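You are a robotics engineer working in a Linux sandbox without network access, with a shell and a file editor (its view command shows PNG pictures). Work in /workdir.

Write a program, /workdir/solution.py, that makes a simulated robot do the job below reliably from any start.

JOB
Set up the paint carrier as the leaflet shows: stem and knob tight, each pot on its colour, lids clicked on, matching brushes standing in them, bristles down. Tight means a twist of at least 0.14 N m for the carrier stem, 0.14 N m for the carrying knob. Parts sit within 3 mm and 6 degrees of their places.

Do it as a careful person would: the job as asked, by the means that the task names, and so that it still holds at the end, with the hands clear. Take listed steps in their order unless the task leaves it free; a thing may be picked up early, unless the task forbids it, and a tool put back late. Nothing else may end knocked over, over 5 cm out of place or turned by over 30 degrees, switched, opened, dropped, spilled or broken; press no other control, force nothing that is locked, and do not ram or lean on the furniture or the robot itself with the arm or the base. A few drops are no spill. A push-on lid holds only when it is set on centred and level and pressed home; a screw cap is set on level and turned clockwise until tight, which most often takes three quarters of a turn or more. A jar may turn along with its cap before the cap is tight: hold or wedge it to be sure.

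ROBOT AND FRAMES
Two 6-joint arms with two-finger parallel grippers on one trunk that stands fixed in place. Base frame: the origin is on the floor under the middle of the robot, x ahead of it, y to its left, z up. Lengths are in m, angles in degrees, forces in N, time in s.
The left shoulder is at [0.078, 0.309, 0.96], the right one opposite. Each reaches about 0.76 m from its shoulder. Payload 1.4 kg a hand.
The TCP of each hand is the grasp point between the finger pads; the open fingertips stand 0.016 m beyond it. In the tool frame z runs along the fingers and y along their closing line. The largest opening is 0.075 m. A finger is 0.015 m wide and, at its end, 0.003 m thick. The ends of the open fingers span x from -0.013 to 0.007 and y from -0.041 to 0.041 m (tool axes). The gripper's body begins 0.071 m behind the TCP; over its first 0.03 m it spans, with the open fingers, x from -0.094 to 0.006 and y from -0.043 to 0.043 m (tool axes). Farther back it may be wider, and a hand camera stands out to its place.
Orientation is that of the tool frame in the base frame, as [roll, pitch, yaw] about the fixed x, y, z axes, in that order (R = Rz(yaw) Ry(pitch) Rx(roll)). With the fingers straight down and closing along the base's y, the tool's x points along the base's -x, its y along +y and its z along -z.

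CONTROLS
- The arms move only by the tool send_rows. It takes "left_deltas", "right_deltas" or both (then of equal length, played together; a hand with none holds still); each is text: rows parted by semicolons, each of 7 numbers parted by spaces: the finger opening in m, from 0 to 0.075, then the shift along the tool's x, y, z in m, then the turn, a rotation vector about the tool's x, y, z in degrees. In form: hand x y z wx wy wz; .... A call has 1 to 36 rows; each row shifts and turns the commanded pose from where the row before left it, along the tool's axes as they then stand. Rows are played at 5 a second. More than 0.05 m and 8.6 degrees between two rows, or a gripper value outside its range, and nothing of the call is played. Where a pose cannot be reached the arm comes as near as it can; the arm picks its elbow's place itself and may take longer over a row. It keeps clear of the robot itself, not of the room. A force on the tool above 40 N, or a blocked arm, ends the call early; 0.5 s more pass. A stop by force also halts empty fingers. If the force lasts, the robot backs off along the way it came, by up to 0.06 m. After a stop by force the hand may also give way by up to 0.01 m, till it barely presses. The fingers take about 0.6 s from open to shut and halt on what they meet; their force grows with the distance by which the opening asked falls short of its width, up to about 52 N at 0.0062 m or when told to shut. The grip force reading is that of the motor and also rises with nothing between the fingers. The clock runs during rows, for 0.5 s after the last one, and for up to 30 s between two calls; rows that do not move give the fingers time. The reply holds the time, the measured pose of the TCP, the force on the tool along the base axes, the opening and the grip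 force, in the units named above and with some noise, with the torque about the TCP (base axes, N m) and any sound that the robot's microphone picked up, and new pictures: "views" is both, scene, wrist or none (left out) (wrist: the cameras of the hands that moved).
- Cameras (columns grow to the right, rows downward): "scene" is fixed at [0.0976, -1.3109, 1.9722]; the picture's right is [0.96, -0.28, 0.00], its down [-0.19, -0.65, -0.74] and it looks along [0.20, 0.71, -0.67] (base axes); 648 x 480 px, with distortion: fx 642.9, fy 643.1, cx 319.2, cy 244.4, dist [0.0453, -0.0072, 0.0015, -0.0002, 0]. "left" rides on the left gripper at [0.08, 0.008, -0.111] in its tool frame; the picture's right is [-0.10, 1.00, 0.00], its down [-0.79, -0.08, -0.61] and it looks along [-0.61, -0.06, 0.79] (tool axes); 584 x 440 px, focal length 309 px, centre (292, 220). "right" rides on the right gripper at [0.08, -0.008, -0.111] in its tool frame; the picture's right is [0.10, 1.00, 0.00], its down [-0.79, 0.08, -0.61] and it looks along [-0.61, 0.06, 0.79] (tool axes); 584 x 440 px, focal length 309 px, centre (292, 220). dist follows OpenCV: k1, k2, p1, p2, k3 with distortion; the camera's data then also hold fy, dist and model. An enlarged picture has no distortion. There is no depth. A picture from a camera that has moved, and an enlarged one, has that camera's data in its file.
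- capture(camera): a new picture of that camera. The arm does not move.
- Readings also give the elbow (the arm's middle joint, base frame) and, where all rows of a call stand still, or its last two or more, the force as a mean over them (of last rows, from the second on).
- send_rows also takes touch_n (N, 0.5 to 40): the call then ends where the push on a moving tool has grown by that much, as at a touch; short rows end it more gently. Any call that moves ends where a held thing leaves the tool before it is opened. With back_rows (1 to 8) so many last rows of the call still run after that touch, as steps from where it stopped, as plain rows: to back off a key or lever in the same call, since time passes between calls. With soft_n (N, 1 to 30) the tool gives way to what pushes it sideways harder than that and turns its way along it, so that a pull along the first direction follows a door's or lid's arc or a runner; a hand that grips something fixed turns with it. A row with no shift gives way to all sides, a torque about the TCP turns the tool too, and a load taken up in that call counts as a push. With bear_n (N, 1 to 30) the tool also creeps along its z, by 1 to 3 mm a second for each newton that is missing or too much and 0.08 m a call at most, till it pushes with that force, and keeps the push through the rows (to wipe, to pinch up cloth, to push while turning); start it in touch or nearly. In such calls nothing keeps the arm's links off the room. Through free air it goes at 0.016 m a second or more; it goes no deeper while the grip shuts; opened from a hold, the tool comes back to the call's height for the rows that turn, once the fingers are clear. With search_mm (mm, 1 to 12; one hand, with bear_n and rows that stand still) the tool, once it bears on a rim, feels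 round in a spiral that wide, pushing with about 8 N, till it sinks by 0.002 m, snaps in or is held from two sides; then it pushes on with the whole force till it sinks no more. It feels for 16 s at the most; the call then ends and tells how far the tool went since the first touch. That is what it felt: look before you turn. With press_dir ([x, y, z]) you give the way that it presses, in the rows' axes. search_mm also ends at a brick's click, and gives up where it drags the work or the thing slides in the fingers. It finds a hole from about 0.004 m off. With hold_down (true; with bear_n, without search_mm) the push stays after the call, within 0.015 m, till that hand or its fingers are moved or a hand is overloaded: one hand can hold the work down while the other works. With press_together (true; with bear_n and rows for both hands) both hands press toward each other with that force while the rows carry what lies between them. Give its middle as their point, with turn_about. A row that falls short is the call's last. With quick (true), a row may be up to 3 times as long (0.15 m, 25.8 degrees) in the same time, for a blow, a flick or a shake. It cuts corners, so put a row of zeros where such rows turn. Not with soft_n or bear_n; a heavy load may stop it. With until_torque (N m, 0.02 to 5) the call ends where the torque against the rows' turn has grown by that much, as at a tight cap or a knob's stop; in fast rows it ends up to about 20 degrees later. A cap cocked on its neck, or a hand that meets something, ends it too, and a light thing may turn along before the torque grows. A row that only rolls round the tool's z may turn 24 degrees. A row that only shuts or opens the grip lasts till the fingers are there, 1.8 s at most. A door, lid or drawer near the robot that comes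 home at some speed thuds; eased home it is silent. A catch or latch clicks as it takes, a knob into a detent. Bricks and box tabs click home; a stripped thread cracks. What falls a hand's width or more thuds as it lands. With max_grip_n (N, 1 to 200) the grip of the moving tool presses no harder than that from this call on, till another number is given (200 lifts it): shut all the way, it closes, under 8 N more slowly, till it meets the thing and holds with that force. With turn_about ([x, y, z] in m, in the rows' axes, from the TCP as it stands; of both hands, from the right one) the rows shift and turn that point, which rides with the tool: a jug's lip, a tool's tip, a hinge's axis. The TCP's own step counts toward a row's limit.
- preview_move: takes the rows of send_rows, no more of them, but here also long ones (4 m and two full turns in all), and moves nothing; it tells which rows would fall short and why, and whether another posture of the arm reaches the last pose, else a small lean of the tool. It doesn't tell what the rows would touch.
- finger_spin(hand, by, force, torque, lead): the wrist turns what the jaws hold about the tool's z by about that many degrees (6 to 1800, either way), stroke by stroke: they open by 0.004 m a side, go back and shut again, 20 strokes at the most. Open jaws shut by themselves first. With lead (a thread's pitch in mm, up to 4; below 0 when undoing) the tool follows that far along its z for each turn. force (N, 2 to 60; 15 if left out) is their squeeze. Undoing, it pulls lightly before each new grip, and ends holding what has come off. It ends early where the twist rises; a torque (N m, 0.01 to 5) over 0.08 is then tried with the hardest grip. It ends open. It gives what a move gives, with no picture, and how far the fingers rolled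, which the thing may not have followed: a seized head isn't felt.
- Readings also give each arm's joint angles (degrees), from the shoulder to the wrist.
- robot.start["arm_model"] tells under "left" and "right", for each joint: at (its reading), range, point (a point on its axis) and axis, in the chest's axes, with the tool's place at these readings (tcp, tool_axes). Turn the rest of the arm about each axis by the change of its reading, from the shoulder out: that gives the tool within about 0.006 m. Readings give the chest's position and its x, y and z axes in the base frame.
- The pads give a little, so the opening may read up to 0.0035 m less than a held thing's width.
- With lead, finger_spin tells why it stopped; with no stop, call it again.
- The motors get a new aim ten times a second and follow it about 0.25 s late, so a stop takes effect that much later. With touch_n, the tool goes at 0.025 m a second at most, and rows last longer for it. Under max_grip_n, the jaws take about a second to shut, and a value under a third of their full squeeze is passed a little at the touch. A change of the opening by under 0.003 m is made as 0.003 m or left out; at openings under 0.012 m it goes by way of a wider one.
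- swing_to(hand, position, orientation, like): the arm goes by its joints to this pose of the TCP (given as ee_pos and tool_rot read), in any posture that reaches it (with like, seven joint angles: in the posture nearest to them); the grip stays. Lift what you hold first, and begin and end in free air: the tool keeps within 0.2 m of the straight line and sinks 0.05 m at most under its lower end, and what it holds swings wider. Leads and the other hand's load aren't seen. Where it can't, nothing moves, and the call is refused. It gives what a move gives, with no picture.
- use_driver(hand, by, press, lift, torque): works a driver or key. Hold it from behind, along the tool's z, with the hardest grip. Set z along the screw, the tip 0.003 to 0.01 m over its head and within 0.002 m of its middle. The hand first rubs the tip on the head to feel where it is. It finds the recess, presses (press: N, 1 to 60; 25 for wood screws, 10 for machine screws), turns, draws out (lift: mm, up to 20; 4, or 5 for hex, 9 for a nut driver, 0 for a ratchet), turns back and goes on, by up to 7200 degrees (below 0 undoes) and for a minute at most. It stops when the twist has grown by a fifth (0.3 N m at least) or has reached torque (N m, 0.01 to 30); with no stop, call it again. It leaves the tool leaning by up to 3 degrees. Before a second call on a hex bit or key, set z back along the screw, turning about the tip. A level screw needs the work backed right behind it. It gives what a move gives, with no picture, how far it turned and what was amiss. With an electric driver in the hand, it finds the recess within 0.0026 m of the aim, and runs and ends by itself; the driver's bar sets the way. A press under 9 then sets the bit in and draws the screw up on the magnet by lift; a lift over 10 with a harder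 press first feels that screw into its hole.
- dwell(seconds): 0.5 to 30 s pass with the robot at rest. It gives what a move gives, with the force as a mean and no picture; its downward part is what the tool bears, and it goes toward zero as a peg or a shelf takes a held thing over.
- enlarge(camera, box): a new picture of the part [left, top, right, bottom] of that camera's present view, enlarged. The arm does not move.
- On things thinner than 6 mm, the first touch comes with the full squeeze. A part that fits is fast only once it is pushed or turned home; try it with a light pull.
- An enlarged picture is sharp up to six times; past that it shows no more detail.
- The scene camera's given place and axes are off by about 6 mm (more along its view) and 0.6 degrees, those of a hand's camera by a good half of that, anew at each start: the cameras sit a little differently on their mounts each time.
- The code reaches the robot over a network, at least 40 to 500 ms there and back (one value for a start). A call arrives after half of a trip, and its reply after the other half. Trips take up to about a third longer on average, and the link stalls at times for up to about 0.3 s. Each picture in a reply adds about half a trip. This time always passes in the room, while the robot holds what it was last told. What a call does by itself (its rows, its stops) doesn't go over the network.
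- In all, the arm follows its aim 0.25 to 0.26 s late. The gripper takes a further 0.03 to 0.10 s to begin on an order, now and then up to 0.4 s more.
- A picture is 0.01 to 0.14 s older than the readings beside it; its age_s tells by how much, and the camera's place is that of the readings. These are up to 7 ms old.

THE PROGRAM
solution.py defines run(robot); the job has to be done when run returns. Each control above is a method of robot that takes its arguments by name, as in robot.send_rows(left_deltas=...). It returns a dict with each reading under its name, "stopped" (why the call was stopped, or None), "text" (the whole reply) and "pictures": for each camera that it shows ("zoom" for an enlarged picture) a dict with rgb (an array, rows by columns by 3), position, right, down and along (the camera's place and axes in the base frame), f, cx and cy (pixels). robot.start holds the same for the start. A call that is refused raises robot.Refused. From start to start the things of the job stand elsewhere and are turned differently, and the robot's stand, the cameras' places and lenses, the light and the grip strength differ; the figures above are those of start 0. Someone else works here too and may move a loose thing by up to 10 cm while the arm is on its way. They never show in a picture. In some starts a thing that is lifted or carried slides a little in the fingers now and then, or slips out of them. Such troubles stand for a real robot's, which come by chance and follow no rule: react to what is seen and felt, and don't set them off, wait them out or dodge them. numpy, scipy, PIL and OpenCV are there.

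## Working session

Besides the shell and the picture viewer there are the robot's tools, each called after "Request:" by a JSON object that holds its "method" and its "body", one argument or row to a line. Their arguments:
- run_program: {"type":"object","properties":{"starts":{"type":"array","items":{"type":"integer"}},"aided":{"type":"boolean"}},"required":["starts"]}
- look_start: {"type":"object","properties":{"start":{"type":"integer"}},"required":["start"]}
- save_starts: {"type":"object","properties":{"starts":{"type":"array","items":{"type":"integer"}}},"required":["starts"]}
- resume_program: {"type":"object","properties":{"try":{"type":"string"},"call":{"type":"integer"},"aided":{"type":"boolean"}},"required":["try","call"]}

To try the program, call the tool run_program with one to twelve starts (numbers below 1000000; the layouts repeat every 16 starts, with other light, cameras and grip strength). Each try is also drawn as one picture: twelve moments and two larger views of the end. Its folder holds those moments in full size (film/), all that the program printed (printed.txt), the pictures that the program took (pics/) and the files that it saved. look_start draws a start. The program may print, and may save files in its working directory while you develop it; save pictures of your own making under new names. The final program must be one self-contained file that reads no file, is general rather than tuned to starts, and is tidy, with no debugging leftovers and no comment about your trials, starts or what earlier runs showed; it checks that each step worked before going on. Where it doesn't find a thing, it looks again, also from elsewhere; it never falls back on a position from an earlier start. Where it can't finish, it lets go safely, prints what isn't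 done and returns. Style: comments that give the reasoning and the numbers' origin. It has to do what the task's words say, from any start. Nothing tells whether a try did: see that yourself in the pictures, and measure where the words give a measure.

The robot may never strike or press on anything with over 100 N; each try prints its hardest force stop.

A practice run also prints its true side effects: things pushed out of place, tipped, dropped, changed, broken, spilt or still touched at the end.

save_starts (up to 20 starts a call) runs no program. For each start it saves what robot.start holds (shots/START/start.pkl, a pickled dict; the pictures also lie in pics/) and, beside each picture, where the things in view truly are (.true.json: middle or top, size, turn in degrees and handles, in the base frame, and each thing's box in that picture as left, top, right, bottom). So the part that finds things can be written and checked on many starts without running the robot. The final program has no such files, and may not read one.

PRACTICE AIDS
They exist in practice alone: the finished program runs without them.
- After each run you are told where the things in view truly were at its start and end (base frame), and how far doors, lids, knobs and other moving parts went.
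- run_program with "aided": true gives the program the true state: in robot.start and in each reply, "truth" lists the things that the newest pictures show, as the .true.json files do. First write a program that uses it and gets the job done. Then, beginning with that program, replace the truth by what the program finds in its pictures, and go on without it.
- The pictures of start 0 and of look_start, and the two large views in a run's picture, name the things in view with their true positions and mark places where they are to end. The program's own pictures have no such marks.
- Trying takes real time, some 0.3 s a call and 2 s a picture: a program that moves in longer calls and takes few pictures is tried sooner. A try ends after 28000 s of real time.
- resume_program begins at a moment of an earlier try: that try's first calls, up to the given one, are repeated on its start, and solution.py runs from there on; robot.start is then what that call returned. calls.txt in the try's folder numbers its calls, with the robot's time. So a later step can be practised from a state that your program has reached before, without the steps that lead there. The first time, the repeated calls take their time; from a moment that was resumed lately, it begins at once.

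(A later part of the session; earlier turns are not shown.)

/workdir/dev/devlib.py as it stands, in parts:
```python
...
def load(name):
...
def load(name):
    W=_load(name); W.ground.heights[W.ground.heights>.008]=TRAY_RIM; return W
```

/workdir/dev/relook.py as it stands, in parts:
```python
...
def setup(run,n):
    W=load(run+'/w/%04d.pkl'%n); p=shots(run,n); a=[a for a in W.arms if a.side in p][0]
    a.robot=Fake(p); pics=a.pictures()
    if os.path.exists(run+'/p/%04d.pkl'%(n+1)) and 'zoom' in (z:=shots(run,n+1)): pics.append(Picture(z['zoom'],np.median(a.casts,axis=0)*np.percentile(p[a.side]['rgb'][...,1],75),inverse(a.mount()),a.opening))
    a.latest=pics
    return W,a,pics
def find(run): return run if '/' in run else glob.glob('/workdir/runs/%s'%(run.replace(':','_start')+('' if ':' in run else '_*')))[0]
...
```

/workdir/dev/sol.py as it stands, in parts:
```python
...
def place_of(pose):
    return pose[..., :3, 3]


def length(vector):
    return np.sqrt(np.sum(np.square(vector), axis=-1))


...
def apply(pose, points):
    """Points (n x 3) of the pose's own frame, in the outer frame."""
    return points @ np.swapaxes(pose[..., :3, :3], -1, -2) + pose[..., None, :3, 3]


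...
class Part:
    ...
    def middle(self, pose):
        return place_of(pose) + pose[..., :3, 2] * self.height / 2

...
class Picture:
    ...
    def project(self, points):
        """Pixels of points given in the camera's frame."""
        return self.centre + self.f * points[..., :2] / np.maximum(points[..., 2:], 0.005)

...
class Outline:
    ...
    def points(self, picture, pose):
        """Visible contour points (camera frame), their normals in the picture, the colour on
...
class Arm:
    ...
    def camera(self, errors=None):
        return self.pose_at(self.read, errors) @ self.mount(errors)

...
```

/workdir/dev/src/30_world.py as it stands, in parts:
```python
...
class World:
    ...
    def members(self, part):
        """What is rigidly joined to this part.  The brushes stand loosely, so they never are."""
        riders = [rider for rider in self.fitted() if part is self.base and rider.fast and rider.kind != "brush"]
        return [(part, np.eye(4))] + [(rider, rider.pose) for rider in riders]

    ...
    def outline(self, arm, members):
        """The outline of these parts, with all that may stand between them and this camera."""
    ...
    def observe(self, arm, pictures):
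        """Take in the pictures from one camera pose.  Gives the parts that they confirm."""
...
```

```bash
cd /workdir; cat dev/src/85_screw.py dev/src/90_plan.py dev/src/65_check.py dev/src/00_head.py
```

```text
# ======================================================================================
# Turning about the carrier's axis.  finger_spin needs an upright tool, which seldom reaches
# the base, so the whole arm swings a leaning hand round the axis, stroke by stroke.
# ======================================================================================

# The pads slip on a part at about 0.7 x squeeze x radius.  This much of squeeze x radius lets
# them slip at three times the twist that the job asks for, so a thread cannot be forced.
CLUTCH = 0.6
# The 0.14 N m of the job, and 0.05 for the scatter of the reading from stroke to stroke.
TIGHT = 0.19
MOST_TWIST = 2 * 0.14
PITCH = 1.1 * MM
# Enough to wind up the soft arm; on longer strokes, slipping pads creep off a tight part.
TRIAL = 40 * DEG


class Swing:
    """The widest clockwise stroke that either arm can make with a hold on the stem or the
    knob: arm, grip, the yaw at which it begins, and its angle."""

    def __init__(self, world, part):
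        self.world, self.part, self.turned, best = world, part, None, -np.inf
        handling = HANDLING[part.kind]
        for arm, extras in zip(world.arms, handling.costs + 2 * staleness(world, part)):
            for grip, costs in enumerate(Options(arm, part, self.axis(), at_seat=True).round):
                for first in range(len(costs)):
                    run = costs[first - np.arange(17)]
                    count = np.argmin(np.r_[run < 8, False])
                    if count > 1 and count - run[:count].mean() - extras[grip] > best:
                        best, chosen = count - run[:count].mean() - extras[grip], (arm, grip)
                        self.first, self.angle = first * 10 * DEG, (count - 1) * 10 * DEG
        if not np.isfinite(best):
            raise Setback(f"neither arm can turn the {part}")
        part.tried.append(chosen)
        self.arm, self.grip = chosen[0], handling.grips[chosen[1]]

    def axis(self):
        return shift(place_of(self.world.pose_of(self.part)))

    def tool(self, turned=0.0):
        return self.axis() @ turn("z", self.first - turned) @ self.grip

    def wind_back(self, angle):
        """Take the open hand to this angle before the stroke's end, and look where the base is now."""
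        arm, goal = self.arm, max(self.angle - angle, 0.0)
        if self.turned is None or length(place_of(self.tool(self.turned) - arm.tool())) > 0.01:
            close_in(arm, self.part, lambda: self.tool(goal))
        else:
            arm.follow(np.r_[[arm.aim], arm.joints_at(self.tool(np.linspace(self.turned, goal, 20)))], BRISK)
            if self.world.base not in arm.look() or length(place_of(self.tool(goal)) - place_of(arm.tool())) > 0.015:
                raise Setback("the base is not seen where it was")
            arm.settle(self.tool(goal), 0.0015)
        self.turned = goal

    def stroke(self, pace, **options):
        """Turn the command clockwise to the stroke's end, keeping whatever it leads the tool by."""
        command = self.arm.pose_at(self.arm.aim)
        axis = shift(place_of(command) + place_of(self.axis()) - place_of(self.tool(self.turned)))
        poses = axis @ turn("z", np.linspace(0, self.turned - self.angle, 20)) @ inverse(axis) @ command
        self.turned = self.angle
        self.arm.follow(self.arm.joints_at(poses), pace, **options)

    def let_go(self):
        self.arm.set_fingers(opening_for(self.part))

    def twist(self, angle):
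        """One stroke of screwing.  Gives the twist at its end; infinite if the twist has ended the
        stroke early or has worked the pads off the part."""
        self.wind_back(angle)
        gauge(self.arm, self.part)
        squeeze(self.arm, self.part, CLUTCH / self.part.radius)
        try:
            # A light push starts the thread, follows it down, and keeps the base from turning along.
            self.stroke(BRISK if angle > TRIAL else STEADY, bear_n=5, press_dir=downward(self.arm),
                        until_torque=MOST_TWIST)
            twist = self.arm.torque[2]
        except Stopped as stop:
            if "torque" not in str(stop) and "left the tool" not in str(stop):
                raise
            twist, self.turned = np.inf, difference(self.tool(), self.arm.tool())[2]
        trace("stroke %.0f" % (heading(self.world.base.pose[:3, 0]) / DEG), self.arm.force, twist, (place_of(self.arm.tool()) - place_of(self.tool(self.turned))) / MM, "%.0f" % (self.turned / DEG), self.arm.torque)
        self.let_go()
        if twist > TIGHT:
            self.world.loosen(self.world.base, 0.002, 10 * DEG)
        return twist


def screw_down(world, part):
    """Turn the stem or the knob till it is down on its seat and a second, short stroke also finds
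    it tight.  The twist is always read in the same posture, so the joints' friction is the same
    each time, and a stroke with open fingers shows how much it is."""
    swing = Swing(world, part)
    swing.wind_back(TRIAL)
    swing.stroke(STEADY)
    tight = TIGHT + swing.arm.torque[2]
    trace("swing", swing.arm.side, swing.angle / DEG, 180 - tilt_of(swing.grip) / DEG, tight)
    strokes = int(2 * np.pi * (HANDLING[part.kind].rest / PITCH + 3) / swing.angle)
    if not any(swing.twist(swing.angle) > tight and swing.twist(TRIAL) > tight for _ in range(strokes)):
        raise Setback(f"the {part} does not come tight")
    part.fast, part.pose = True, part.seat()
    swing.arm.look()
    confirm(world, [part], swing.arm)
    part.tried.clear()


def turn_carrier(world, angle):
    """Ease the carrier off the table by its knob and turn it, to bring wells within reach.
    It only ever turns clockwise, so any drag on the table tightens the threads."""
    swing = Swing(world, world.knob)
    arm, count = swing.arm, int(np.ceil(angle / swing.angle))
    for _ in range(count):
        swing.wind_back(angle / count)
        squeeze(arm, world.knob, 40)
        # The carrier's 5 N sag the arm by about 3 mm.
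        arm.glide(raised(arm.pose_at(arm.aim), 0.006), SLOW)
        before = arm.tool()
        swing.stroke(STEADY)
        arm.glide(raised(arm.pose_at(arm.aim), -0.007), SLOW)
        swing.let_go()
        world.base.pose = world.base.pose @ turn("z", difference(arm.tool(), before)[2])
        world.loosen(world.base, 0.004, 11 * DEG)
        if world.base not in arm.look():
            raise Setback("the base is not seen as it was turned")
    world.knob.tried.clear()


# ======================================================================================
# Deciding what to do next.  Costs are in the units of awkwardness().
# ======================================================================================

# Each extra handling is another chance of a slip, so it has to save this much awkwardness.
TURN_COST, RELAY_COST = 3.0, 5.0
Move = collections.namedtuple("Move", "cost part arm grip well turn relay", defaults=(None, 0.0, None))


def costs_at(world, part, pose, at_seat=False):
    """The cost of holding the part at a pose, by arm and by grip."""
    return np.array([Options(arm, part, pose, at_seat=at_seat).cost + HANDLING[part.kind].costs / 2
                     for arm in world.arms])


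def staleness(world, part):
    """Each try makes that grip and its like dearer, so a failed move is not simply repeated."""
    leans = HANDLING[part.kind].leans
    costs = np.zeros((len(world.arms), len(leans)))
    for arm, grip in part.tried:
        costs[world.arms.index(arm)] += 1 + 2 * np.exp(-np.square((leans - leans[grip]) / (15 * DEG)))
    return costs


def seat_costs(world, part, wells, angle):
    """The cost of setting such a part in, by well, arm and grip, with the carrier turned by angle."""
    before = world.base.pose
    world.base.pose = before @ turn("z", -angle)
    costs = [costs_at(world, part, world.base.pose @ part.seat(well), at_seat=True) for well in wells]
    world.base.pose = before
    return np.array(costs) + (TURN_COST + angle / np.pi if angle else 0.0)


def cheapest(world, part, costs, **details):
    arm, grip = np.unravel_index(costs.argmin(), costs.shape)
    return Move(costs.min(), part, world.arms[arm], grip, **details)


def relays(world, part, picks, seats):
    """The moves to a free place, each with the cost of the whole way to the seat, which may lead
    by two more such places.  picks and seats are the costs at the two ends, by arm and grip."""
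    places = free_places(world, part, part.pose)
    holds = np.reshape([costs_at(world, part, place) for place in places], (-1, *seats.shape))
    onward = seats
    for _ in range(3):
        by_place = holds + RELAY_COST + (holds + onward).min(axis=(1, 2), keepdims=True)
        onward = np.minimum(seats, by_place.min(axis=0, initial=np.inf))
    return [cheapest(world, part, picks + costs, relay=place) for place, costs in zip(places, by_place)]


def clearings(world, part):
    """The moves that take the nearest loose neighbour well away from a part that it hems in."""
    gaps = {other: other.solids(other.pose)[0].distance(part.skin(part.pose)).min()
            for other in world.parts if other.state == "loose" and other not in (part, world.base)}
    neighbour = min(gaps, key=gaps.get, default=None)
    if neighbour is None or gaps[neighbour] > 0.04:
        return []
    picks = costs_at(world, neighbour, neighbour.pose) + staleness(world, neighbour)
    return [move for move in relays(world, neighbour, picks, np.zeros(picks.shape))
            if length(neighbour.middle(move.relay) - part.middle(part.pose)) > 0.13]


def next_move(world, parts):
    """The next move toward fitting these parts, which are of one kind: straight into a seat if
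    that is easy, else after a turn of the carrier, or by way of a free place on the table."""
    sample = parts[0]
    taken = [part.well for part in world.fitted() if part.kind == sample.kind]
    wells = [None] if sample in (world.stem, world.knob) else [well for well in PAINTS if well not in taken]
    # Far wells come first, while nothing stands in front of them.
    wells.sort(key=lambda well: -(world.base.pose @ sample.seat(well))[0, 3])
    picks = np.array([costs_at(world, part, part.pose) + staleness(world, part) for part in parts])
    mismatch = np.array([[np.inf if part.colour in PAINTS and part.colour != well else 0.0 for part in parts]
                         for well in wells])
    moves, all_seats = [], []
    for angle in np.arange(0, 360 if world.knob.fast else 1, 20) * DEG:
        all_seats.append(seat_costs(world, sample, wells, angle))
        costs = all_seats[-1][:, None] + picks + mismatch[..., None, None]
        # Any lid goes on any pot: share them out so that each arm keeps enough for its own side.
        for well, part in zip(*linear_sum_assignment(np.minimum(costs.min(axis=(2, 3)), 100))):
            moves.append(cheapest(world, parts[part], costs[well, part], well=wells[well], turn=angle))
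            if angle == 0 and moves[-1].cost < picks[part].min() + TURN_COST:
                return moves[-1]
    easiest = picks.min(axis=(1, 2)).argmin()
    if min(move.cost for move in moves) > picks[easiest].min() + RELAY_COST:
        seats = (np.min(all_seats, axis=0) + mismatch[:, easiest, None, None]).min(axis=0)
        moves += relays(world, parts[easiest], picks[easiest], seats)
    if not np.isfinite([move.cost for move in moves]).any():
        moves += clearings(world, parts[easiest])
    best = min(moves, key=lambda move: move.cost)
    if not np.isfinite(best.cost):
        for part in parts:
            part.misses += 1
        raise Setback(f"no grip takes the {sample} from where it lies to its place")
    return best


def advance(world):
    """Do the next thing that the leaflet asks for."""
    if not world.surveyed:
        return survey(world)
    if world.base.state == "lost" or world.base.misses:
        search(world, world.base)
    for arm in world.arms:
        if arm.holding is not None:
            return set_in(arm)
    for step in ([world.stem], [world.knob], world.pots, world.lids, world.brushes):
        for part in step:
            if part.state == "fitted" and not part.fast:
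                return (press_home if part.kind == "lid" else screw_down)(world, part)
        waiting = [part for part in step if part.state != "fitted"]
        if waiting:
            break
    else:
        return inspect(world)
    for part in waiting:
        if part.state == "lost" or part.misses > 1:
            return search(world, part)
    # What has fallen on the carrier is in the others' way.
    on_carrier = [part for part in waiting
                  if length((part.middle(part.pose) - place_of(world.base.pose))[:2]) < world.base.radius]
    move = next_move(world, on_carrier or waiting)
    trace("MOVE", "%.1f" % move.cost, str(move.part), move.arm.side, move.well, "lean", round(HANDLING[move.part.kind].leans[move.grip] / DEG), "turn", move.turn / DEG, None if move.relay is None else place_of(move.relay))
    if move.turn:
        return turn_carrier(world, move.turn)
    move.part.tried.append((move.arm, move.grip))
    pick_up(move.arm, move.part, HANDLING[move.part.kind].grips[move.grip])
    if move.relay is None:
        move.part.well = move.well
        set_in(move.arm)
    else:
        put_down(move.arm, move.relay)


def free_hand(arm):
    """After a setback: put down what the hand still has, or note its loss, and get clear."""
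    part = arm.holding
    if arm.grip == 0:
        arm.play(rest=5)
    if part is not None and arm.opening < min(2 * part.radius, part.height) / 2:
        arm.world.lose(part, raised(arm.load_pose(), -part.lowest(arm.load_pose())))
        arm.holding = None
    if arm.holding is not None:
        rise(arm, 0.06)
        put_down(arm, place_nearby(arm))
        if part not in arm.world.sought:
            arm.world.lose(part, part.pose)
    elif arm.grip == 0:
        arm.set_fingers(arm.opening + 0.014)
    rise(arm, OVER_THE_KIT - arm.tool()[2, 3])


def empty_hand(arm):
    """If no free place could be reached, lower the load till something bears it, and let go."""
    part = arm.holding
    if part is not None:
        below = shift(place_of(arm.load_pose()) * [1, 1, 0])
        any(lower(arm, below, 0.0, 0.0) for _ in range(10))
        let_go(arm)
        arm.world.lose(part, part.pose)
        rise(arm, OVER_THE_KIT)


def attempt(action, argument):
    """False if the action ends in a setback."""
    try:
        action(argument)
    except Setback as setback:
        print(f"Setback: {setback}")
        trace("SETBACK", setback)
        return False
    return True


def work(world):
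    """A part that is upside down takes seven steps, so the job is given up after twenty without a gain."""
    most_done, idle, stuck = 0, 0, 0
    while not world.inspected and idle < 20:
        going = attempt(advance, world) or all([attempt(free_hand, arm) for arm in world.arms])
        stuck = 0 if going else stuck + 1
        for arm in world.arms if stuck >= 3 else ():
            attempt(empty_hand, arm)
        done = [part for part in world.fitted() if part.fast]
        most_done, idle = max(len(done), most_done), 0 if len(done) > most_done else idle + 1
    for action, arm in itertools.product((empty_hand, park), world.arms):
        attempt(action, arm)
    undone = [str(part) for part in world.parts if part is not world.base and part not in done]
    print("The carrier is set up." if world.inspected else "Not done: " + (", ".join(undone) or "the last check"))


def run(robot):
    world = World()
    world.arms = [Arm(robot, side, world) for side in ("right", "left")]
    work(world)


def in_place(world, part, pose):
    """Whether a part at this pose is down on its seat within the 3 mm and 6 degrees of the job,
    less a degree for doubt.  Then its mate centres it and keeps it from sitting lower, so in
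    those directions the limits only have to cover a picture's error in depth."""
    found = inverse(world.seat_of(part)) @ pose
    offset = part.middle(found) - part.height / 2 * UP
    rest = 0.0 if part.fast else HANDLING[part.kind].rest
    return (length(offset[:2]) < 0.01 and -0.012 < offset[2] < rest + 0.003
            and tilt_of(found) < (25 if part.kind == "knob" else 5) * DEG)


def gauge(arm, part):
    """Measure a fitted part against the base in the arm's latest picture.  True if it is in place."""
    world, camera = arm.world, arm.camera()
    guess = inverse(camera) @ world.pose_of(part)
    outline = world.outline(arm, [(part, np.eye(4))])
    points, _, _, shown = outline.points(arm.latest[0], guess)
    if len(points) < 20 or shown < 0.2:
        return False
    # Its mate holds each part on the axis; only a brush has room to lean.
    spread = level_spread(0.7 * MM, 3 * MM, 1 * DEG, (3 if part.kind == "brush" else 0.7) * DEG)
    match = outline.fit(arm.latest, guess, into_axes(camera, spread))
    if match is None or match.support < 0.55:
        trace("gauge", str(part), "unseen", match and match.support)
        return False
    found = inverse(world.base.pose) @ camera @ match.pose
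    trace("gauge", str(part), (place_of(found) - place_of(part.seat())) / MM, "%.1f" % (tilt_of(found) / DEG), "%.2f" % match.support)
    if not in_place(world, part, camera @ match.pose):
        return False
    if not part.fast:
        part.pose = raised(part.seat(), np.clip(found[2, 3] - part.seat()[2, 3], 0, HANDLING[part.kind].rest))
    return True


def confirm(world, parts, arm=None):
    """Make sure that these fitted parts are at their seats: in the latest picture of the arm, if
    one is given, else from several sides.  A part that is not counts as lost."""
    doubtful = [part for part in parts if arm is None or not gauge(arm, part)]
    for attempt, viewer in itertools.product(range(3), world.arms):
        if doubtful and world.base in look_at(viewer, world.base.middle(world.base.pose) + 0.04 * UP, attempt):
            doubtful = [part for part in doubtful if not gauge(viewer, part)]
    for part in doubtful:
        world.lose(part, world.pose_of(part))
    if doubtful:
        raise Setback("not seen in place: " + ", ".join(map(str, doubtful)))


def inspect(world):
    """The last check.  The lids hide the pots, and vouch for them.  One picture does not show
    a lean toward the camera, so the brushes are measured from several sides at once, and a
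    doubtful one once more from close by."""
    confirm(world, [world.stem, world.knob] + world.lids)
    views = sightings_of(world, world.brushes, place_of(world.base.pose) + 0.1 * UP, WELL_CIRCLE + 0.02)
    for brush, sightings in zip(world.brushes, views):
        _, votes, pose = cross_check(sightings, brush, world.pose_of(brush), 0.004)
        trace("inspect", str(brush), votes, (brush.middle(pose) - brush.middle(world.pose_of(brush))) / MM, "%.1f" % (tilt_of(pose) / DEG))
        if votes < 2 or not in_place(world, brush, pose):
            examine(world, brush, brush.middle(pose))
        if brush.state == "loose":
            # What has knocked the brush may have wedged its pot askew in the well.
            press_home(world, next(lid for lid in world.lids if lid.well == brush.well))
        if brush.state != "fitted":
            world.lose(brush, brush.pose)
            raise Setback(f"the {brush} is not seen standing straight in its pot")
    world.inspected = True
"""Sets up the paint carrier in the leaflet's order: stem, knob, pots, lids, brushes.

The arms' readings are off by more than the parts' clearances, so everything is steered by the
hand cameras.  The outline of each part is fitted to the pictures, and one filter learns from
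these fits both where the parts are and how each arm errs.  work() then repeats one cycle: choose
the next step from what is believed, do it, and check it by sight, touch or sound.  A step that
does not work out raises a Setback; the hands are freed and the step is planned anew.
"""
```

```bash
cd /workdir; cat dev/devlib.py dev/relook.py dev/calib.py dev/jumps.py dev/whyjump.py; cat dev/ev.sh dev/n.sh; sed -n 1,200p dev/src/62_strays.py
```

```text
import sys,pickle,time,traceback,os,copy,zlib,glob; sys.path.insert(0,'/workdir/dev')
import sol
from sol import *
np.set_printoptions(linewidth=200,suppress=True,precision=2)
LOG=[None]; ROB=[None]
class Rec:
    def __init__(s,robot):
        s.r=robot; s.start=robot.start; s.log=[('start',{},s.strip(robot.start))]; s.Refused=robot.Refused; s.last=robot.start
        for d in 'pws': os.makedirs(d,exist_ok=True)
    def strip(s,r): return {k:v for k,v in r.items() if k!='pictures'}
    def __getattr__(s,n):
        def f(**k):
            r=getattr(s.r,n)(**k)
            if r.get('pictures'): pickle.dump({c:{**p,'rgb':cv2.imencode('.png',p['rgb'],[cv2.IMWRITE_PNG_COMPRESSION,1])[1]} for c,p in r['pictures'].items()},open('p/%04d.pkl'%len(s.log),'wb'))
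            s.log.append((n,k,s.strip(r)))
            if 'left_ee_pos' in r or 'right_ee_pos' in r: s.last={**s.last,**r}
            return r
        return f
    def save(s): pickle.dump(s.log,open('log.pkl','wb'))
def shots(run,n): return {c:{**p,'rgb':cv2.imdecode(p['rgb'],1)} for c,p in pickle.load(open(run+'/p/%04d.pkl'%n,'rb')).items()}
def note(*a):
    r=ROB[0]
    if r is None: return print(*a)
    if LOG[0] is None: LOG[0]=open('notes.txt','w')
    print('[%d %.0fs]'%(len(r.log)-1,r.last.get('time',0)),*a,file=LOG[0]); LOG[0].flush()
def draw(W,arm,pic):
    im=np.clip(pic.rgb[...,::-1]*255,0,255).astype(np.uint8).copy()
    for p in W.parts:
        if p.state=='loose' or p.state=='fitted' and p.kind=='brush': T=inverse(arm.camera())@W.pose_of(p); o=W.outline(arm,W.members(p))
        elif p is arm.holding: T=p.pose; o=Outline([(p,np.eye(4))],[],True)
        else: continue
        if T[2,3]<-0.1 or length(T[:3,3])>0.7: continue
        for u in pic.project(o.points(pic,T)[0]): cv2.circle(im,(int(u[0]*16),int(u[1]*16)),10,(0,0,255) if p.misses else (255,0,255) if p.state=='held' else (255,255,0),-1,cv2.LINE_AA,4)
    return im
def dump(W,name):
    keep=[(a.robot,getattr(a,'latest',None)) for a in W.arms]; pts=W.ground.points; W.ground.points=None
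    for a in W.arms: a.robot=a.latest=None
    open(name,'wb').write(zlib.compress(pickle.dumps(W),1)); W.ground.points=pts
    for a,k in zip(W.arms,keep): a.robot,a.latest=k
def load(name):
    b=open(name,'rb').read(); W=pickle.loads(zlib.decompress(b) if b[0]==0x78 else b); W.ground.points=Ground().points
    for p in W.parts:
        for k,v in Part(p.kind,p.colour).__dict__.items():
            if not hasattr(p,k) or k in('radius','height'): setattr(p,k,v)
    for k,v in World().__dict__.items():
        if not hasattr(W,k): setattr(W,k,v)
    W.sought=set(W.sought)
    for a in W.arms: a.__dict__.setdefault('heard',''); a.__dict__.setdefault('casts',[np.array([1.005,1,.95])]*12); a.__dict__.setdefault('load_doubt',.0003)
    return W
_look=Arm.look
def look(self,close_up=None):
    n=len(ROB[0].log); dump(self.world,'w/%04d.pkl'%n)
    t=time.process_time(); seen=_look(self,close_up); W=self.world; lost=[str(p) for p in W.parts if p.state=='lost']
    note('look',n,self.side,'%.2f'%(time.process_time()-t),'seen',len(seen),'base' if W.base in seen else '','LOAD-UNSEEN' if self.holding is not None and self.holding not in seen else '',('lost',lost if len(lost)<3 else len(lost)) if lost else '',[str(p) for p in W.parts if p.misses] or '')
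    return seen
Arm.look=look
USUAL=('_ee_pos','_tool_rot','_force','force','_torque','_opening','angles','_elbow','z of','position','axes','time','text','pictures','truth','real','so far')
def extra(r): return {k:v for k,v in r.items() if not k.endswith(USUAL) and v and not k.startswith('stopped ')}
_send=Arm.send
def send(self,path,options):
    try: return _send(self,path,options)
    finally:
        r=ROB[0].log[-1][2]
        if extra(r): note('   !',extra(r))
Arm.send=send
def wrap_run(main):
    def run(robot):
        rob=ROB[0]=Rec(robot); LOG[0]=None; t=time.time()
        try: main(rob)
        except Exception: note(traceback.format_exc()); print(traceback.format_exc()[-300:])
        finally: note('END real %.0f'%(time.time()-t)); rob.save()
    return run
sol.trace=note
def revive(robot,path):
    W=load('/workdir/runs/'+path)
    for a in W.arms: a.robot=robot
    if 'left_ee_pos' not in robot.start: robot.dwell(seconds=.5)
    for a in W.arms: a.take_readings(robot.last)
    return W
def tr(*names):
    for l in ROB[0].log[::-1][:2]:
        T=[(t['name'][-8:],t['centre'],t['yaw'],t['tilt']) for t in l[2].get('truth',[]) if any(n in t['name'] for n in names) and (t['centre'][2]>.773 or 'base' in t['name'])]
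        if T: return T
_adv=sol.advance
def advance(W):
    dump(W,'s/%04d.pkl'%(len(ROB[0].log)-1)); return _adv(W)
sol.advance=advance
# ---- emulated slip-outs: the fingers open for a moment in the middle of a carry
DROPS={}
_follow=Arm.follow
def follow(self,path,pace,rest=0,**o):
    p=self.holding
    if p is not None and DROPS.get(p.kind) and (pace is BRISK or DROPS[p.kind][0]=='lift'):
        fr=DROPS[p.kind].pop(0)
        if fr=='lift': fr=1.0
        if fr is not None:
            d=np.r_[0,np.cumsum(length(np.diff(place_of(forward(self.sign,path)),axis=0)))]; k=max(2,np.searchsorted(d,fr*d[-1]))
            _follow(self,path[:k],pace); note('DROP',str(p),place_of(self.load_pose()))
            self.grip=self.opening+0.006; _follow(self,path[k-1:k+2],pace,1); self.set_fingers(0)
            raise Stopped('the held thing left the tool (emulated)')
    return _follow(self,path,pace,rest,**o)
Arm.follow=follow

_attempt=sol.attempt
def attempt(action,argument):
    ok=_attempt(action,argument)
    if not ok and open('notes.txt').read().count('nowhere')>2: raise RuntimeError('dev: three failed searches')
    return ok
sol.attempt=attempt
def resume(states,gain=1):
    """run() that revives whichever of these states fits the arms' poses, and works till so many more parts are fitted"""
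    def main(robot):
        robot.dwell(seconds=.5)
        far=lambda s: sum(length(place_of(forward(a.sign,a.read))-robot.last[a.side+'_ee_pos']) for a in load('/workdir/runs/'+s).arms)
        S=['%s_start%s/s/%04d.pkl'%(a,b,int(c)) for a,b,c in (s.split(':') for s in states.split())]
        W=revive(robot,min(S,key=far)); n=len(W.fitted()); DROPS.clear()
        def adv(W):
            if len(W.fitted())>=n+gain: W.inspected=True
            else: advance(W)
        sol.advance=adv
        try: work(W)
        finally: sol.advance=advance
    return wrap_run(main)
_load=load
def load(name):
    W=_load(name); W.ground.heights[W.ground.heights>.008]=TRAY_RIM; return W
# usage: relook.py RUN n1 n2 ... : repeats the looks at these call numbers and draws them
import sys; sys.path.insert(0,'/workdir/dev')
from devlib import *
Arm.still_shot=lambda s: s.robot.capture(camera=s.side)['pictures'][s.side]
class Fake:
    def __init__(s,p): s.p=p
    def capture(s,camera): return {'pictures':s.p}
def setup(run,n):
    W=load(run+'/w/%04d.pkl'%n); p=shots(run,n); a=[a for a in W.arms if a.side in p][0]
    a.robot=Fake(p); pics=a.pictures()
    if os.path.exists(run+'/p/%04d.pkl'%(n+1)) and 'zoom' in (z:=shots(run,n+1)): pics.append(Picture(z['zoom'],np.median(a.casts,axis=0)*np.percentile(p[a.side]['rgb'][...,1],75),inverse(a.mount()),a.opening))
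    a.latest=pics
    return W,a,pics
def find(run): return run if '/' in run else glob.glob('/workdir/runs/%s'%(run.replace(':','_start')+('' if ':' in run else '_*')))[0]
if __name__=='__main__':
    ims=[]
    for arg in sys.argv[1:]:
        if ':' in arg or '/' in arg: run=find(arg); continue
        n=int(arg.rstrip('zblr')); W,a,pics=setup(run,n)
        seen=W.observe(a,pics); print(n,[str(p) for p in seen],'miss',[str(p) for p in W.parts if p.misses])
        if 'r' in arg: W.parts=[]
        for pic in (pics if 'b' in arg else pics[-1:] if 'z' in arg else pics[:1]):
            im=draw(W,a,pic)
            if 'l' in arg: im=np.uint8([(0,0,220),(0,200,230),(0,150,0),(220,0,0),(160,0,120),(0,120,255),(100,150,190),(255,255,255),(230,190,150),(40,40,40)])[pic.label]
            c=np.zeros((440,584,3),np.uint8); k=min(440/im.shape[0],584/im.shape[1],1); im=cv2.resize(im,None,fx=k,fy=k); c[:im.shape[0],:im.shape[1]]=im; cv2.putText(c,arg,(5,18),0,.6,(0,0,255),2); ims.append(c)
    while len(ims)%3 and len(ims)>3: ims.append(ims[0]*0)
    cv2.imwrite('/workdir/dev/m.png',np.vstack([np.hstack(ims[i:i+3]) for i in range(0,len(ims),3)]))
import sys; sys.path.insert(0,'/workdir/dev')
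from relook import *
sol.trace=lambda *a:0
_a=World.absorb
def ab(self,arm,part,m):
    r=_a(self,arm,part,m); OUT.append(('%.0f' if r else '(%.0f)')%(100*m.support)); return r
World.absorb=ab
for run in sorted(sum((glob.glob('/workdir/runs/%s_*'%r) for r in sys.argv[1:]),[])):
    line=[]; side=None
    for f in sorted(glob.glob(run+'/w/*.pkl'))[:30]:
        OUT=[]; W,a,pics=setup(run,int(f[-8:-4]))
        if len(W.sought)>1: break
        W.observe(a,pics); line.append(('| ' if a.side!=side else '')+(''.join(OUT) or '-')); side=a.side
    print(run[14:].replace('_start',':'),*line)
# jumps of loose parts' beliefs from look to look
import sys; sys.path.insert(0,'/workdir/dev')
from relook import *
np.set_printoptions(precision=0)
for r in sys.argv[2:]:
    W0=None; out=[]
    for f in sorted(glob.glob(find(r)+'/w/*.pkl')):
        W=load(f)
        if W0 is not None and W0.surveyed:
            d={str(p):length(p.middle(p.pose)-q.middle(q.pose))/MM for p,q in zip(W.parts,W0.parts) if p.state==q.state=='loose'}
            big={k:v for k,v in d.items() if v>float(sys.argv[1]) and k!='base'}
            if big: out.append('%d:%s'%(n,'%d parts %.0f'%(len(big),max(big.values())) if len(big)>2 else ','.join('%s %.0f'%kv for kv in big.items())))
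        W0,n=W,int(f[-8:-4])
    print(r,'; '.join(out))
import sys; sys.path.insert(0,'/workdir/dev')
from relook import *
sol.trace=lambda *a:0
_u=World.update; _a=World.absorb; S=[]
def u(self,link,surprise,noise):
    S.append(surprise@inverse(link@self.spread@link.T+noise)@surprise); return _u(self,link,surprise,noise)
def ab(self,arm,part,m):
    d=part.middle(arm.camera()@m.pose)-part.middle(part.pose); r=_a(self,arm,part,m)
    OUT.append('%s(n%d s%.2f d%.0fcm %.0fmm chi%.0f)'%(part,m.count,m.support,length(place_of(m.pose))*100,length(d)/MM,S[-1])); return r
World.update=u; World.absorb=ab
for arg in sys.argv[1:]:
    if ':' in arg: run=find(arg); continue
    OUT=[]; W,a,pics=setup(run,int(arg)); W.observe(a,pics); print(arg,a.side,*OUT)
# ev.sh RUN:start [lines]: drops, examines, relays and setbacks
grep "DROP \|examine\|MOVE.*\]\|SETBACK\|Error${3:+\\|$3}" /workdir/runs/$(echo $1 | sed 's/:/_start/')/notes.txt | grep -v emulated | sed 's/array//g; s/SETBACK/SB/; s/turn 0.0//; s/  */ /g; s/ [0-9]*s\]/]/; s/\(examine [a-z ]*\)\[[^]]*\]/\1/; s/[(),]//g' | cut -c1-100 | uniq -f1 | head -${2:-20}
# n.sh RUN [pattern-to-drop]
grep -v " look \|! {.stops so far\|load 0...$\|${2:-zzzz}" /workdir/runs/$(echo $1 | sed 's/:/_start/')/notes.txt | tr -s ' ' | sed 's/^\[\([0-9]*\) [0-9]*s\]/\1/; s/\[ /[/g; s/ \]/]/g; s/\(\.[0-9][0-9][0-9]\)[0-9]*/\1/g' | cut -c1-150


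# ======================================================================================
# Finding a part again.  One that has slipped from the hand or been knocked may lie anyhow
# and on anything, so its axis is sought in all directions and checked from several sides.
# ======================================================================================

class Sighting:
    """One part in an arm's latest pictures."""

    def __init__(self, arm, part):
        self.world, self.part, self.pictures, self.camera = arm.world, part, arm.latest, arm.camera()
        members = [(part, np.eye(4))]
        self.outline = StrayOutline(members, arm.world.outline(arm, members).in_the_way)

    def evidence(self, match):
        """The contour points that speak for a match, less 1.5 for each that does not.  A pot's
        ends have the same outline, but its bottom is evenly lit and its mouth is not."""
        points = match.count * (2.5 * match.support - 1.5)
        if self.part.kind == "pot" and unit(place_of(match.pose)) @ match.pose[:3, 2] > 0.25:
            picture, ring = self.pictures[0], apply(match.pose, circle(0.017, 0, 36))
            ring = ring[picture.at(picture.free, picture.project(ring)) > 0]
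            for solid in self.outline.in_the_way:
                ring = ring[~solid.hides(np.zeros(3), ring)]
            if len(ring) > 18:
                dark, light = np.percentile(picture.at(picture.grey(), picture.project(ring)), [15, 85])
                points += match.count * (1.0 if dark > 0.7 * light else -0.3)
        return points

    def seeds(self):
        """Pixels at which the part may be.  A lid has the table's colour and the stem the
        base's, so for these, blobs of brightness count too: their faces, holes and stud."""
        picture = self.pictures[0]
        blobs = list(patches(picture, self.part))
        if self.part.kind in ("lid", "stem"):
            blobs += cv2.MSER_create(4, 30, 6000).detectRegions(picture.grey())[0]
        pixels = np.reshape([blob.mean(axis=0) for blob in sorted(blobs, key=len, reverse=True)], (-1, 2))
        nearby = cv2.blur(np.float32(picture.label == self.part.colour), (21, 21))
        pixels = pixels[(picture.at(picture.free, pixels) > 0) & (picture.at(nearby, pixels) > 0.2)]
        return pixels[~np.tril(cdist(pixels, pixels) < 10, -1).any(axis=1)]

    def spots(self):
        """The part's middle for each seed, if it rests on what lies behind that pixel."""
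        world, part = self.world, self.part
        alike = world.fixtures[:2] + world.solids([other for other in world.parts if other.state == "lost"
                                                   or other in (part, world.base) or other.colour != part.colour])
        for ray in unit(self.pictures[0].rays(self.seeds())) @ self.camera[:3, :3].T:
            points = place_of(self.camera) + np.outer(np.arange(0.1, SIGHT, 0.004), ray)
            hits = points[np.min([points[:, 2]] + [solid.distance(points) for solid in world.others(part)], axis=0) < 0]
            if len(hits) and all(solid.distance(hits[:1])[0] > 0.003 for solid in alike):
                yield hits[0] - ray * (min(part.radius, part.height / 2) + 0.006)

    def suspects(self, spot):
        """The poses near a spot that suit this picture best.  The axes that are tried lie on a
        golden-angle spiral, close enough to bring the part's ends within about 0.004 m."""
        part, into = self.part, inverse(self.camera)
        size = max(2 * part.radius, part.height)
        count = int((size / 0.006) ** 2)
        poses = (shift(spot) @ turn("z", 2.4 * np.arange(count)) @ turn("y", np.arccos(np.linspace(1, -1, count)))
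                 @ shift(-part.height / 2 * UP))
        slid = [self.outline.slide(self.pictures[0], into @ pose, level_spread(size / 5)) for pose in poses]
        # The first and the last stand level, which is the likeliest.
        slid = slid[:1] + slid[-1:] + sorted(slid[1:-1], key=lambda item: -item[0])[:6]
        matches = [self.outline.fit(self.pictures, pose, doubt_about(part, pose, 0.007, 7 * DEG))
                   for agreement, pose in slid if agreement > 0.33]
        matches = sorted((match for match in matches if match and match.support > 0.6), key=self.evidence)
        return [self.camera @ match.pose for match in matches[-3:]]


def doubt_about(part, pose, distance, angle):
    """Covariance of a pose whose doubt is the same in all directions about the part's middle."""
    to_foot = lever(place_of(pose) - part.middle(pose))
    return to_foot @ level_spread(distance, distance, angle, angle) @ to_foot.T


def cross_check(sightings, part, pose, doubt):
    """Fit a pose to the sightings, twice round, each narrowing the doubt that the others left.
    Gives the evidence for it, the number of sightings that bear it out, and the fitted pose."""
    spread = doubt_about(part, pose, doubt, doubt * DEG / MM)
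    camera_doubt = level_spread(1.5 * MM, 1.5 * MM, 1 * DEG, 1 * DEG)
    matches = {}
    for sighting in 2 * sightings:
        camera = sighting.camera
        guess, own = inverse(camera) @ pose, into_axes(camera, spread)
        match = matches[sighting] = sighting.outline.fit(sighting.pictures, guess, own + camera_doubt)
        if match and match.support > 0.5:
            weight = match.information @ inverse(np.eye(6) + (own + camera_doubt) @ match.information)
            pose = camera @ nudge(guess, own @ np.linalg.solve(own + camera_doubt, difference(match.pose, guess)))
            spread = into_axes(inverse(camera), own - own @ weight @ own)
    return (sum(sighting.evidence(match) for sighting, match in matches.items() if match),
            sum(match.support > 0.7 and match.count > 20 for match in matches.values() if match), pose)


def locate(sightings, near=None):
    """The part's pose that these sightings bear out best, or None."""
    world, part = sightings[0].world, sightings[0].part
    likely = [part.pose] + [world.base.pose @ part.seat(well) for well in world.open_wells(part)]
    found = [cross_check(sightings, part, pose, 0.005) for pose in likely if pose is not None]
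    for first, sighting in enumerate(sightings):
        order = sightings[first:] + sightings[:first]
        spots = [spot for spot in sighting.spots() if near is None or length(spot - near) < 0.07]
        found += [cross_check(order, part, pose, 0.01) for spot in spots for pose in sighting.suspects(spot)]
    # No part has its middle inside another, but for a lid on a pot.
    others = world.others(part, world.pots if part.kind == "lid" else ())
    found = [(score, votes, pose) for score, votes, pose in found if score > 0 and votes >= min(2, len(sightings))
             and all(solid.distance(part.middle(pose)[None])[0] > 0.002 for solid in others)]
    if not found:
        return None
    best = max(found, key=lambda item: item[0])
    reverse = best[2] @ shift(part.height * UP) @ turn("x", np.pi)
    found = [best] + [cross_check(sightings, part, either, 0.004) for either in (best[2], reverse)]
    return max(found, key=lambda item: item[0])[2]


def sightings_of(world, parts, spot, radius):
    """Look closely at what lies within a radius of a spot, from four sides.  Gives a list of
    sightings for each part."""
    arm, found = nearest_arm(world, spot), [[] for _ in parts]
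    for attempt in range(4):
        if go_to_view(arm, spot, attempt):
            arm.play(rest=3)    # the soft arm swings on for about a second
            arm.look(spot + corners([-radius, -radius, 0], [radius, radius, 0]))
            for sightings, part in zip(found, parts):
                sightings.append(Sighting(arm, part))
    return found


def examine(world, part, spot):
    """Make out how the part lies near a spot.  False if it is not there."""
    world.lose(part, world.pose_of(part))
    sightings, = sightings_of(world, [part], spot, 0.015 + max(part.radius, part.height / 2))
    pose = locate(sightings, spot) if sightings else None
    trace("examine", str(part), spot, None if pose is None else (part.middle(pose) / MM, pose[:3, 2]))
    if pose is None:
        return False
    on_base = inverse(world.base.pose) @ pose
    part.well = min(world.open_wells(part), key=lambda well: length(place_of(part.seat(well) - on_base)))
    if in_place(world, part, pose):
        part.state, part.pose = "fitted", part.seat()
        part.fast |= HANDLING[part.kind].rest == 0
        return True
    # A knob that leans by less than 25 degrees rolls back on its flat; the others show their tilt well.
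    upright = tilt_of(pose) < (25 if part.kind == "knob" else 4) * DEG
    if upright:
        pose = shift(part.middle(pose) - part.height / 2 * UP)
    world.put(part, raised(pose, max(-part.lowest(pose), 0)),
              level_spread(0.003, 0.002, 3 * DEG, 0.0 if upright else 3 * DEG))
    world.ground_part(part)
    return True


def search(world, part):
    """Look for a part where it was last seen, round about there, then all over the table.
    Each search for it takes other viewpoints than the one before."""
    views, first = [], part.searches % 4
    part.searches += 1
    if part not in world.sought:
        part.state = "lost"
    if part.pose is not None:
        spot = part.middle(part.pose) * [1, 1, 0]
        views += [(nearest_arm(world, spot), spot, first + attempt) for attempt in range(3)]
        views += [(nearest_arm(world, spot), spot + offset, first) for offset in circle(0.12, 0, 4)]
    views += [(arm, spot, first) for arm in world.arms for spot in SWEEP * [1, arm.sign, 1]]
    for arm, spot, attempt in views:
        if not go_to_view(arm, spot, attempt):
            continue
        if part in arm.look():
            return
        pose = None if part is world.base else locate([Sighting(arm, part)])
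        if pose is not None and examine(world, part, part.middle(pose)):
            return
    raise Setback(f"the {part} is nowhere to be seen")
```

```bash
cd /workdir; cat dev/regress.py; cp dev/final.py dev/good_043.py; cp -r dev/src /workdir/dev/src_043; python3 dev/calib.py 043 | cut -c1-150; du -sh runs; df -h /workdir | tail -1
```

```text
# old against new observe() on logged pictures
import sys,importlib.util; sys.path.insert(0,'/workdir/dev')
from devlib import *
from relook import *
sp=importlib.util.spec_from_file_location('old','/tmp/sol_old.py'); old=importlib.util.module_from_spec(sp); sp.loader.exec_module(old)
sol.trace=lambda *a:0
rng=np.random.default_rng(1); new=Outline.slide; tot=[0,0]
for run in sorted(glob.glob('/workdir/runs/02[57]_*')):
    fs=sorted(glob.glob(run+'/w/*.pkl'))
    for f in rng.choice(fs,min(len(fs),int(sys.argv[1])),replace=False):
        n=int(f[-8:-4]); R=[]
        for sl in (old.Outline.slide,new):
            Outline.slide=sl; W,a,pics=setup(run,n); seen=W.observe(a,pics); R.append({W.parts.index(p):p.pose for p in seen})
        tot=[t+len(r) for t,r in zip(tot,R)]
        d={str(W.parts[i]):round(length(W.parts[i].middle(R[0][i])-W.parts[i].middle(R[1][i]))/MM,1) for i in R[0] if i in R[1]}; d={k:v for k,v in d.items() if v>.8}
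        if set(R[0])-set(R[1]) or d: print(run[-8:],n,'lost',[str(W.parts[i]) for i in set(R[0])-set(R[1])],d,flush=True)
print(tot)
043:200 | 65 (99)(99) (97)(97) 59 - (99)(99)(99) - - - - | - 99 93 98 99 99 95 82 - - 93
043:201 | - - 98 97 97 99 99 100 97 99 100 95 | 100 98 98 100 98 97 99 100 99 96
043:202 | 100 98 97 97 98 98 95 100 100 96 | 100 95 99 98 93 98 99 100 100 95
043:203 | - 99 98 97 93 99 97 99 99 100 95 | 100 98 99 98 92 96 98 99 99 96
043:204 | - - - - - 100 98 99 98 99 99 98 99 100 96 | 99 94 98 95 99 98 98 100 99 95
043:205 | 100 98 98 93 99 98 98 99 100 95 | 99 99 98 99 99 98 78 99 100 96
043:206 | - 100 98 100 99 99 99 99 100 100 94 | 100 99 100 99 99 100 92 99 - 96
043:207 | 100 99 99 97 99 98 91 99 100 95 | 99 97 100 99 93 99 99 98 99 95
043:208 | 100 97 98 93 98 99 98 99 100 95 | 99 100 99 98 92 98 98 99 100 94
043:209 | 100 100 99 92 99 98 99 100 100 95 | 98 97 99 100 97 92 97 99 99 95
043:210 | 100 98 98 100 98 98 91 99 100 95 | 100 98 93 99 99 98 98 99 100 96
043:211 | - 97 99 97 95 88 97 98 100 99 94 | 100 99 99 97 97 91 98 99 99 95
20G	runs
/dev/vda        252G   22G   61G  26% /
```

```bash
cd /workdir; python3 dev/jumps.py 6 $(for i in $(seq 200 211); do echo 043:$i; done) | cut -c1-420
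```

```text
043:200 191:purple brush 31; 201:yellow pot 35; 209:red brush 22,green brush 29; 215:red brush 16,purple brush 29; 217:3 parts 48; 221:red brush 15,green brush 12; 227:green pot 23; 230:green brush 20,blue brush 10; 236:yellow pot 11; 240:yellow pot 18; 248:green brush 16; 254:red brush 18; 256:red brush 38,purple brush 44; 258:purple brush 26; 260:red brush 38; 262:4 parts 36; 264:5 parts 21; 268:green brush 55; 271
043:201 372:purple pot 59; 515:lid 9; 518:lid 37; 526:lid 7; 612:lid 19; 677:lid 20; 900:green brush 33
043:202 90:lid 16; 426:lid 10; 482:lid 11; 502:lid 19
043:203 169:knob 73
043:204 
043:205 
043:206 
043:207 371:red pot 60
043:208 487:lid 79
043:209 561:lid 85
043:210 172:knob 58; 426:green pot 14; 459:green pot 14
043:211 
```

```bash
cd /workdir; cat > dev/whyjump.py <<'E'
import sys; sys.path.insert(0,'/workdir/dev')
from relook import *
sol.trace=lambda *a:0
_u=World.update; _a=World.absorb; S=[]
def u(self,link,surprise,noise):
    S.append(surprise@inverse(link@self.spread@link.T+noise)@surprise); return _u(self,link,surprise,noise)
def ab(self,arm,part,m):
    sh=self.outline(arm,self.members(part)).points(arm.latest[0],m.pose)[3]
    who=sys._getframe(1).f_code.co_name[0]; r=_a(self,arm,part,m)
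    d=length(part.middle(arm.camera()@m.pose)-P0[part])/MM if part in P0 else 999
    if who=='d' or not r or length(part.middle(part.pose)-P0[part])>.004: OUT.append('%s:%s(n%d sh%.2f s%.2f %.0fcm %.0fmm chi%.0f m%d)'%(who,part,m.count,sh,m.support,length(place_of(m.pose))*100,d,S[-1],M0[part]))
    return r
World.update=u; World.absorb=ab
for arg in sys.argv[1:]:
    if ':' in arg: run=find(arg); continue
    OUT=[]; W,a,pics=setup(run,int(arg)); P0={p:p.middle(p.pose) for p in W.parts if p.pose is not None}; M0={p:p.misses for p in W.parts}; W.observe(a,pics); print(arg,*OUT,[str(p) for p in W.parts if p.misses>M0[p]] or '')
E
python3 dev/whyjump.py 043:201 372 515 518 526 612 677 900 043:202 90 426 482 502 043:203 169 043:207 371 043:208 487 043:209 561 043:210 172 426 459
```

```text
372 d:purple pot(n125 sh0.86 s0.90 19cm 59mm chi0 m0) 
515 t:lid(n24 sh0.71 s0.71 33cm 3mm chi44 m0) t:lid(n24 sh0.71 s0.71 33cm 4mm chi19 m0) 
518 t:lid(n24 sh0.75 s0.75 34cm 4mm chi41 m0) t:lid(n24 sh0.75 s0.75 34cm 4mm chi33 m0) d:lid(n24 sh0.75 s0.83 34cm 9mm chi19 m0) 
526 t:lid(n24 sh0.77 s1.00 36cm 8mm chi4 m0) 
612 t:lid(n24 sh0.74 s0.67 45cm 19mm chi66 m1) t:lid(n24 sh0.74 s0.67 45cm 19mm chi29 m1) d:base(n287 sh0.30 s0.87 27cm 5mm chi1 m0) 
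677 t:lid(n56 sh1.00 s0.98 30cm 19mm chi57 m2) t:lid(n56 sh1.00 s0.98 30cm 18mm chi4 m2) 
900 t:green brush(n232 sh0.91 s0.84 15cm 10mm chi52 m0) t:green brush(n232 sh0.91 s0.84 15cm 10mm chi35 m0) d:green brush(n85 sh1.00 s0.93 24cm 35mm chi17 m0) 
90 t:lid(n39 sh1.00 s0.85 35cm 14mm chi36 m1) t:lid(n39 sh1.00 s0.85 35cm 14mm chi36 m1) d:lid(n39 sh1.00 s0.77 36cm 16mm chi28 m1) 
426 t:lid(n45 sh1.00 s0.89 36cm 10mm chi36 m0) t:lid(n45 sh1.00 s0.89 36cm 10mm chi4 m0) 
482 t:lid(n27 sh0.68 s0.74 33cm 4mm chi49 m0) t:lid(n27 sh0.68 s0.74 33cm 5mm chi12 m0) 
502 d:lid(n64 sh0.85 s0.83 22cm 19mm chi1 m0) 
169 d:knob(n57 sh0.90 s0.91 17cm 73mm chi0 m0) 
371 d:red pot(n117 sh0.73 s0.86 18cm 60mm chi0 m0) 
487 t:lid(n57 sh0.63 s1.00 18cm 6mm chi15 m0) d:lid(n97 sh1.00 s0.94 17cm 79mm chi0 m0) 
561 d:lid(n66 sh1.00 s0.91 24cm 85mm chi1 m0) 
172 d:knob(n56 sh1.00 s0.84 19cm 58mm chi0 m0) 
426 t:green pot(n39 sh1.00 s0.82 40cm 12mm chi4 m1) 
459 t:green pot(n376 sh0.83 s0.94 17cm 14mm chi9 m0) 
```

```bash
cd /workdir; cat > dev/bristle.py <<'E'
import sys; sys.path.insert(0,'/workdir/dev')
from relook import *
sol.trace=lambda *a:0
_c=World.convincing
def c(self,outline,picture,part,m):
    r=_c(self,outline,picture,part,m)
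    if r and part.kind=='brush':
        px=picture.project(apply(m.pose,np.outer(np.linspace(.002,.014,7),UP)))
        OUT.append('%s%.0f/%d'%(str(part)[0],100*m.support,np.sum(picture.at(picture.label,px)==WOOD)))
    return r
World.convincing=c
for run in sorted(sum((glob.glob('/workdir/runs/%s_*'%r) for r in sys.argv[1:]),[])):
    line=[]
    fs=sorted(glob.glob(run+'/w/*.pkl'))[:70]; Ws=[load(f) for f in fs]
    for f,W0,W1 in zip(fs,Ws,Ws[1:]):
        if not any(p.state=='lost' and q.state=='loose' for p,q in zip(W0.brushes,W1.brushes)): continue
        OUT=[]; W,a,pics=setup(run,int(f[-8:-4])); W.observe(a,pics); line.append(f[-8:-4].lstrip('0')+':'+','.join(OUT))
    print(run[14:].replace('_start',':'),*line,flush=True)
E
python3 dev/bristle.py 043
```

```text
043:200 57:r86/6,g95/4,g76/0,b77/7 59:r81/0,y88/0,g79/5,g74/0,b83/1,b78/0,p88/2,p77/0
043:201 61:r96/4,r80/0,y100/6,y78/0,g74/0,b96/4,b80/0,p90/6,p77/0
043:202 57:y100/6,y77/0,b97/6,b80/0,p100/7,p80/0 59:r100/6,r82/0,g100/6,g81/0
043:203 59:r100/0,y98/7,y80/0,b95/6,b80/0,p100/6,p77/0 61:g100/6,g81/0
043:204 67:y98/7,y78/0,g98/6,g80/0,b100/0,b77/0,p98/6,p81/0 69:r96/6,r82/0
043:205 57:y97/6,y79/0,g97/6,g74/0,b97/6,b79/0,p97/7,p78/0 59:r100/5,r82/0
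043:206 61:r98/6,r74/0,y100/6,y78/0,b98/6,b80/0,p98/6,p80/0 63:g97/0,g97/6
043:207 57:y100/0,y76/0,p100/6,p82/0 59:r98/6,r81/0,g100/6,g79/0,b98/5,b80/0
043:208 44:p75/0 57:y97/6,y79/0,b97/6,b89/0,p97/6,p79/0 59:r97/5,r80/0,g95/6,g75/0
043:209 57:y100/6,y82/0,g97/6,g79/0,p100/6,p79/0 59:r100/6,r81/0,b100/6,b80/0
043:210 57:y98/6,y80/0,g98/6,g81/0,b95/6,b81/0,p95/0,p98/7 59:r98/6,r74/0
043:211 59:r100/5,r80/0,y100/6,y80/0,b100/6,b80/0,p100/6,p72/0 61:g92/5,g81/0
```

```bash
cd /workdir; python3 dev/relook.py 043:203 59 043:204 67 043:206 63 043:210 57 043:201 61 043:207 57 | cut -c1-100
```

```text
59 ['base', 'lid', 'lid', 'red brush', 'yellow brush', 'blue brush', 'purple brush'] miss []
67 ['base', 'lid', 'lid', 'yellow brush', 'green brush', 'blue brush', 'purple brush'] miss []
63 ['knob', 'blue brush', 'yellow brush', 'red brush', 'purple brush', 'green brush'] miss []
57 ['base', 'knob', 'lid', 'lid', 'yellow brush', 'green brush', 'blue brush', 'purple brush'] miss 
61 ['base', 'knob', 'lid', 'lid', 'red brush', 'yellow brush', 'green brush', 'blue brush', 'purple 
57 ['base', 'knob', 'lid', 'lid', 'yellow brush', 'purple brush'] miss []
```

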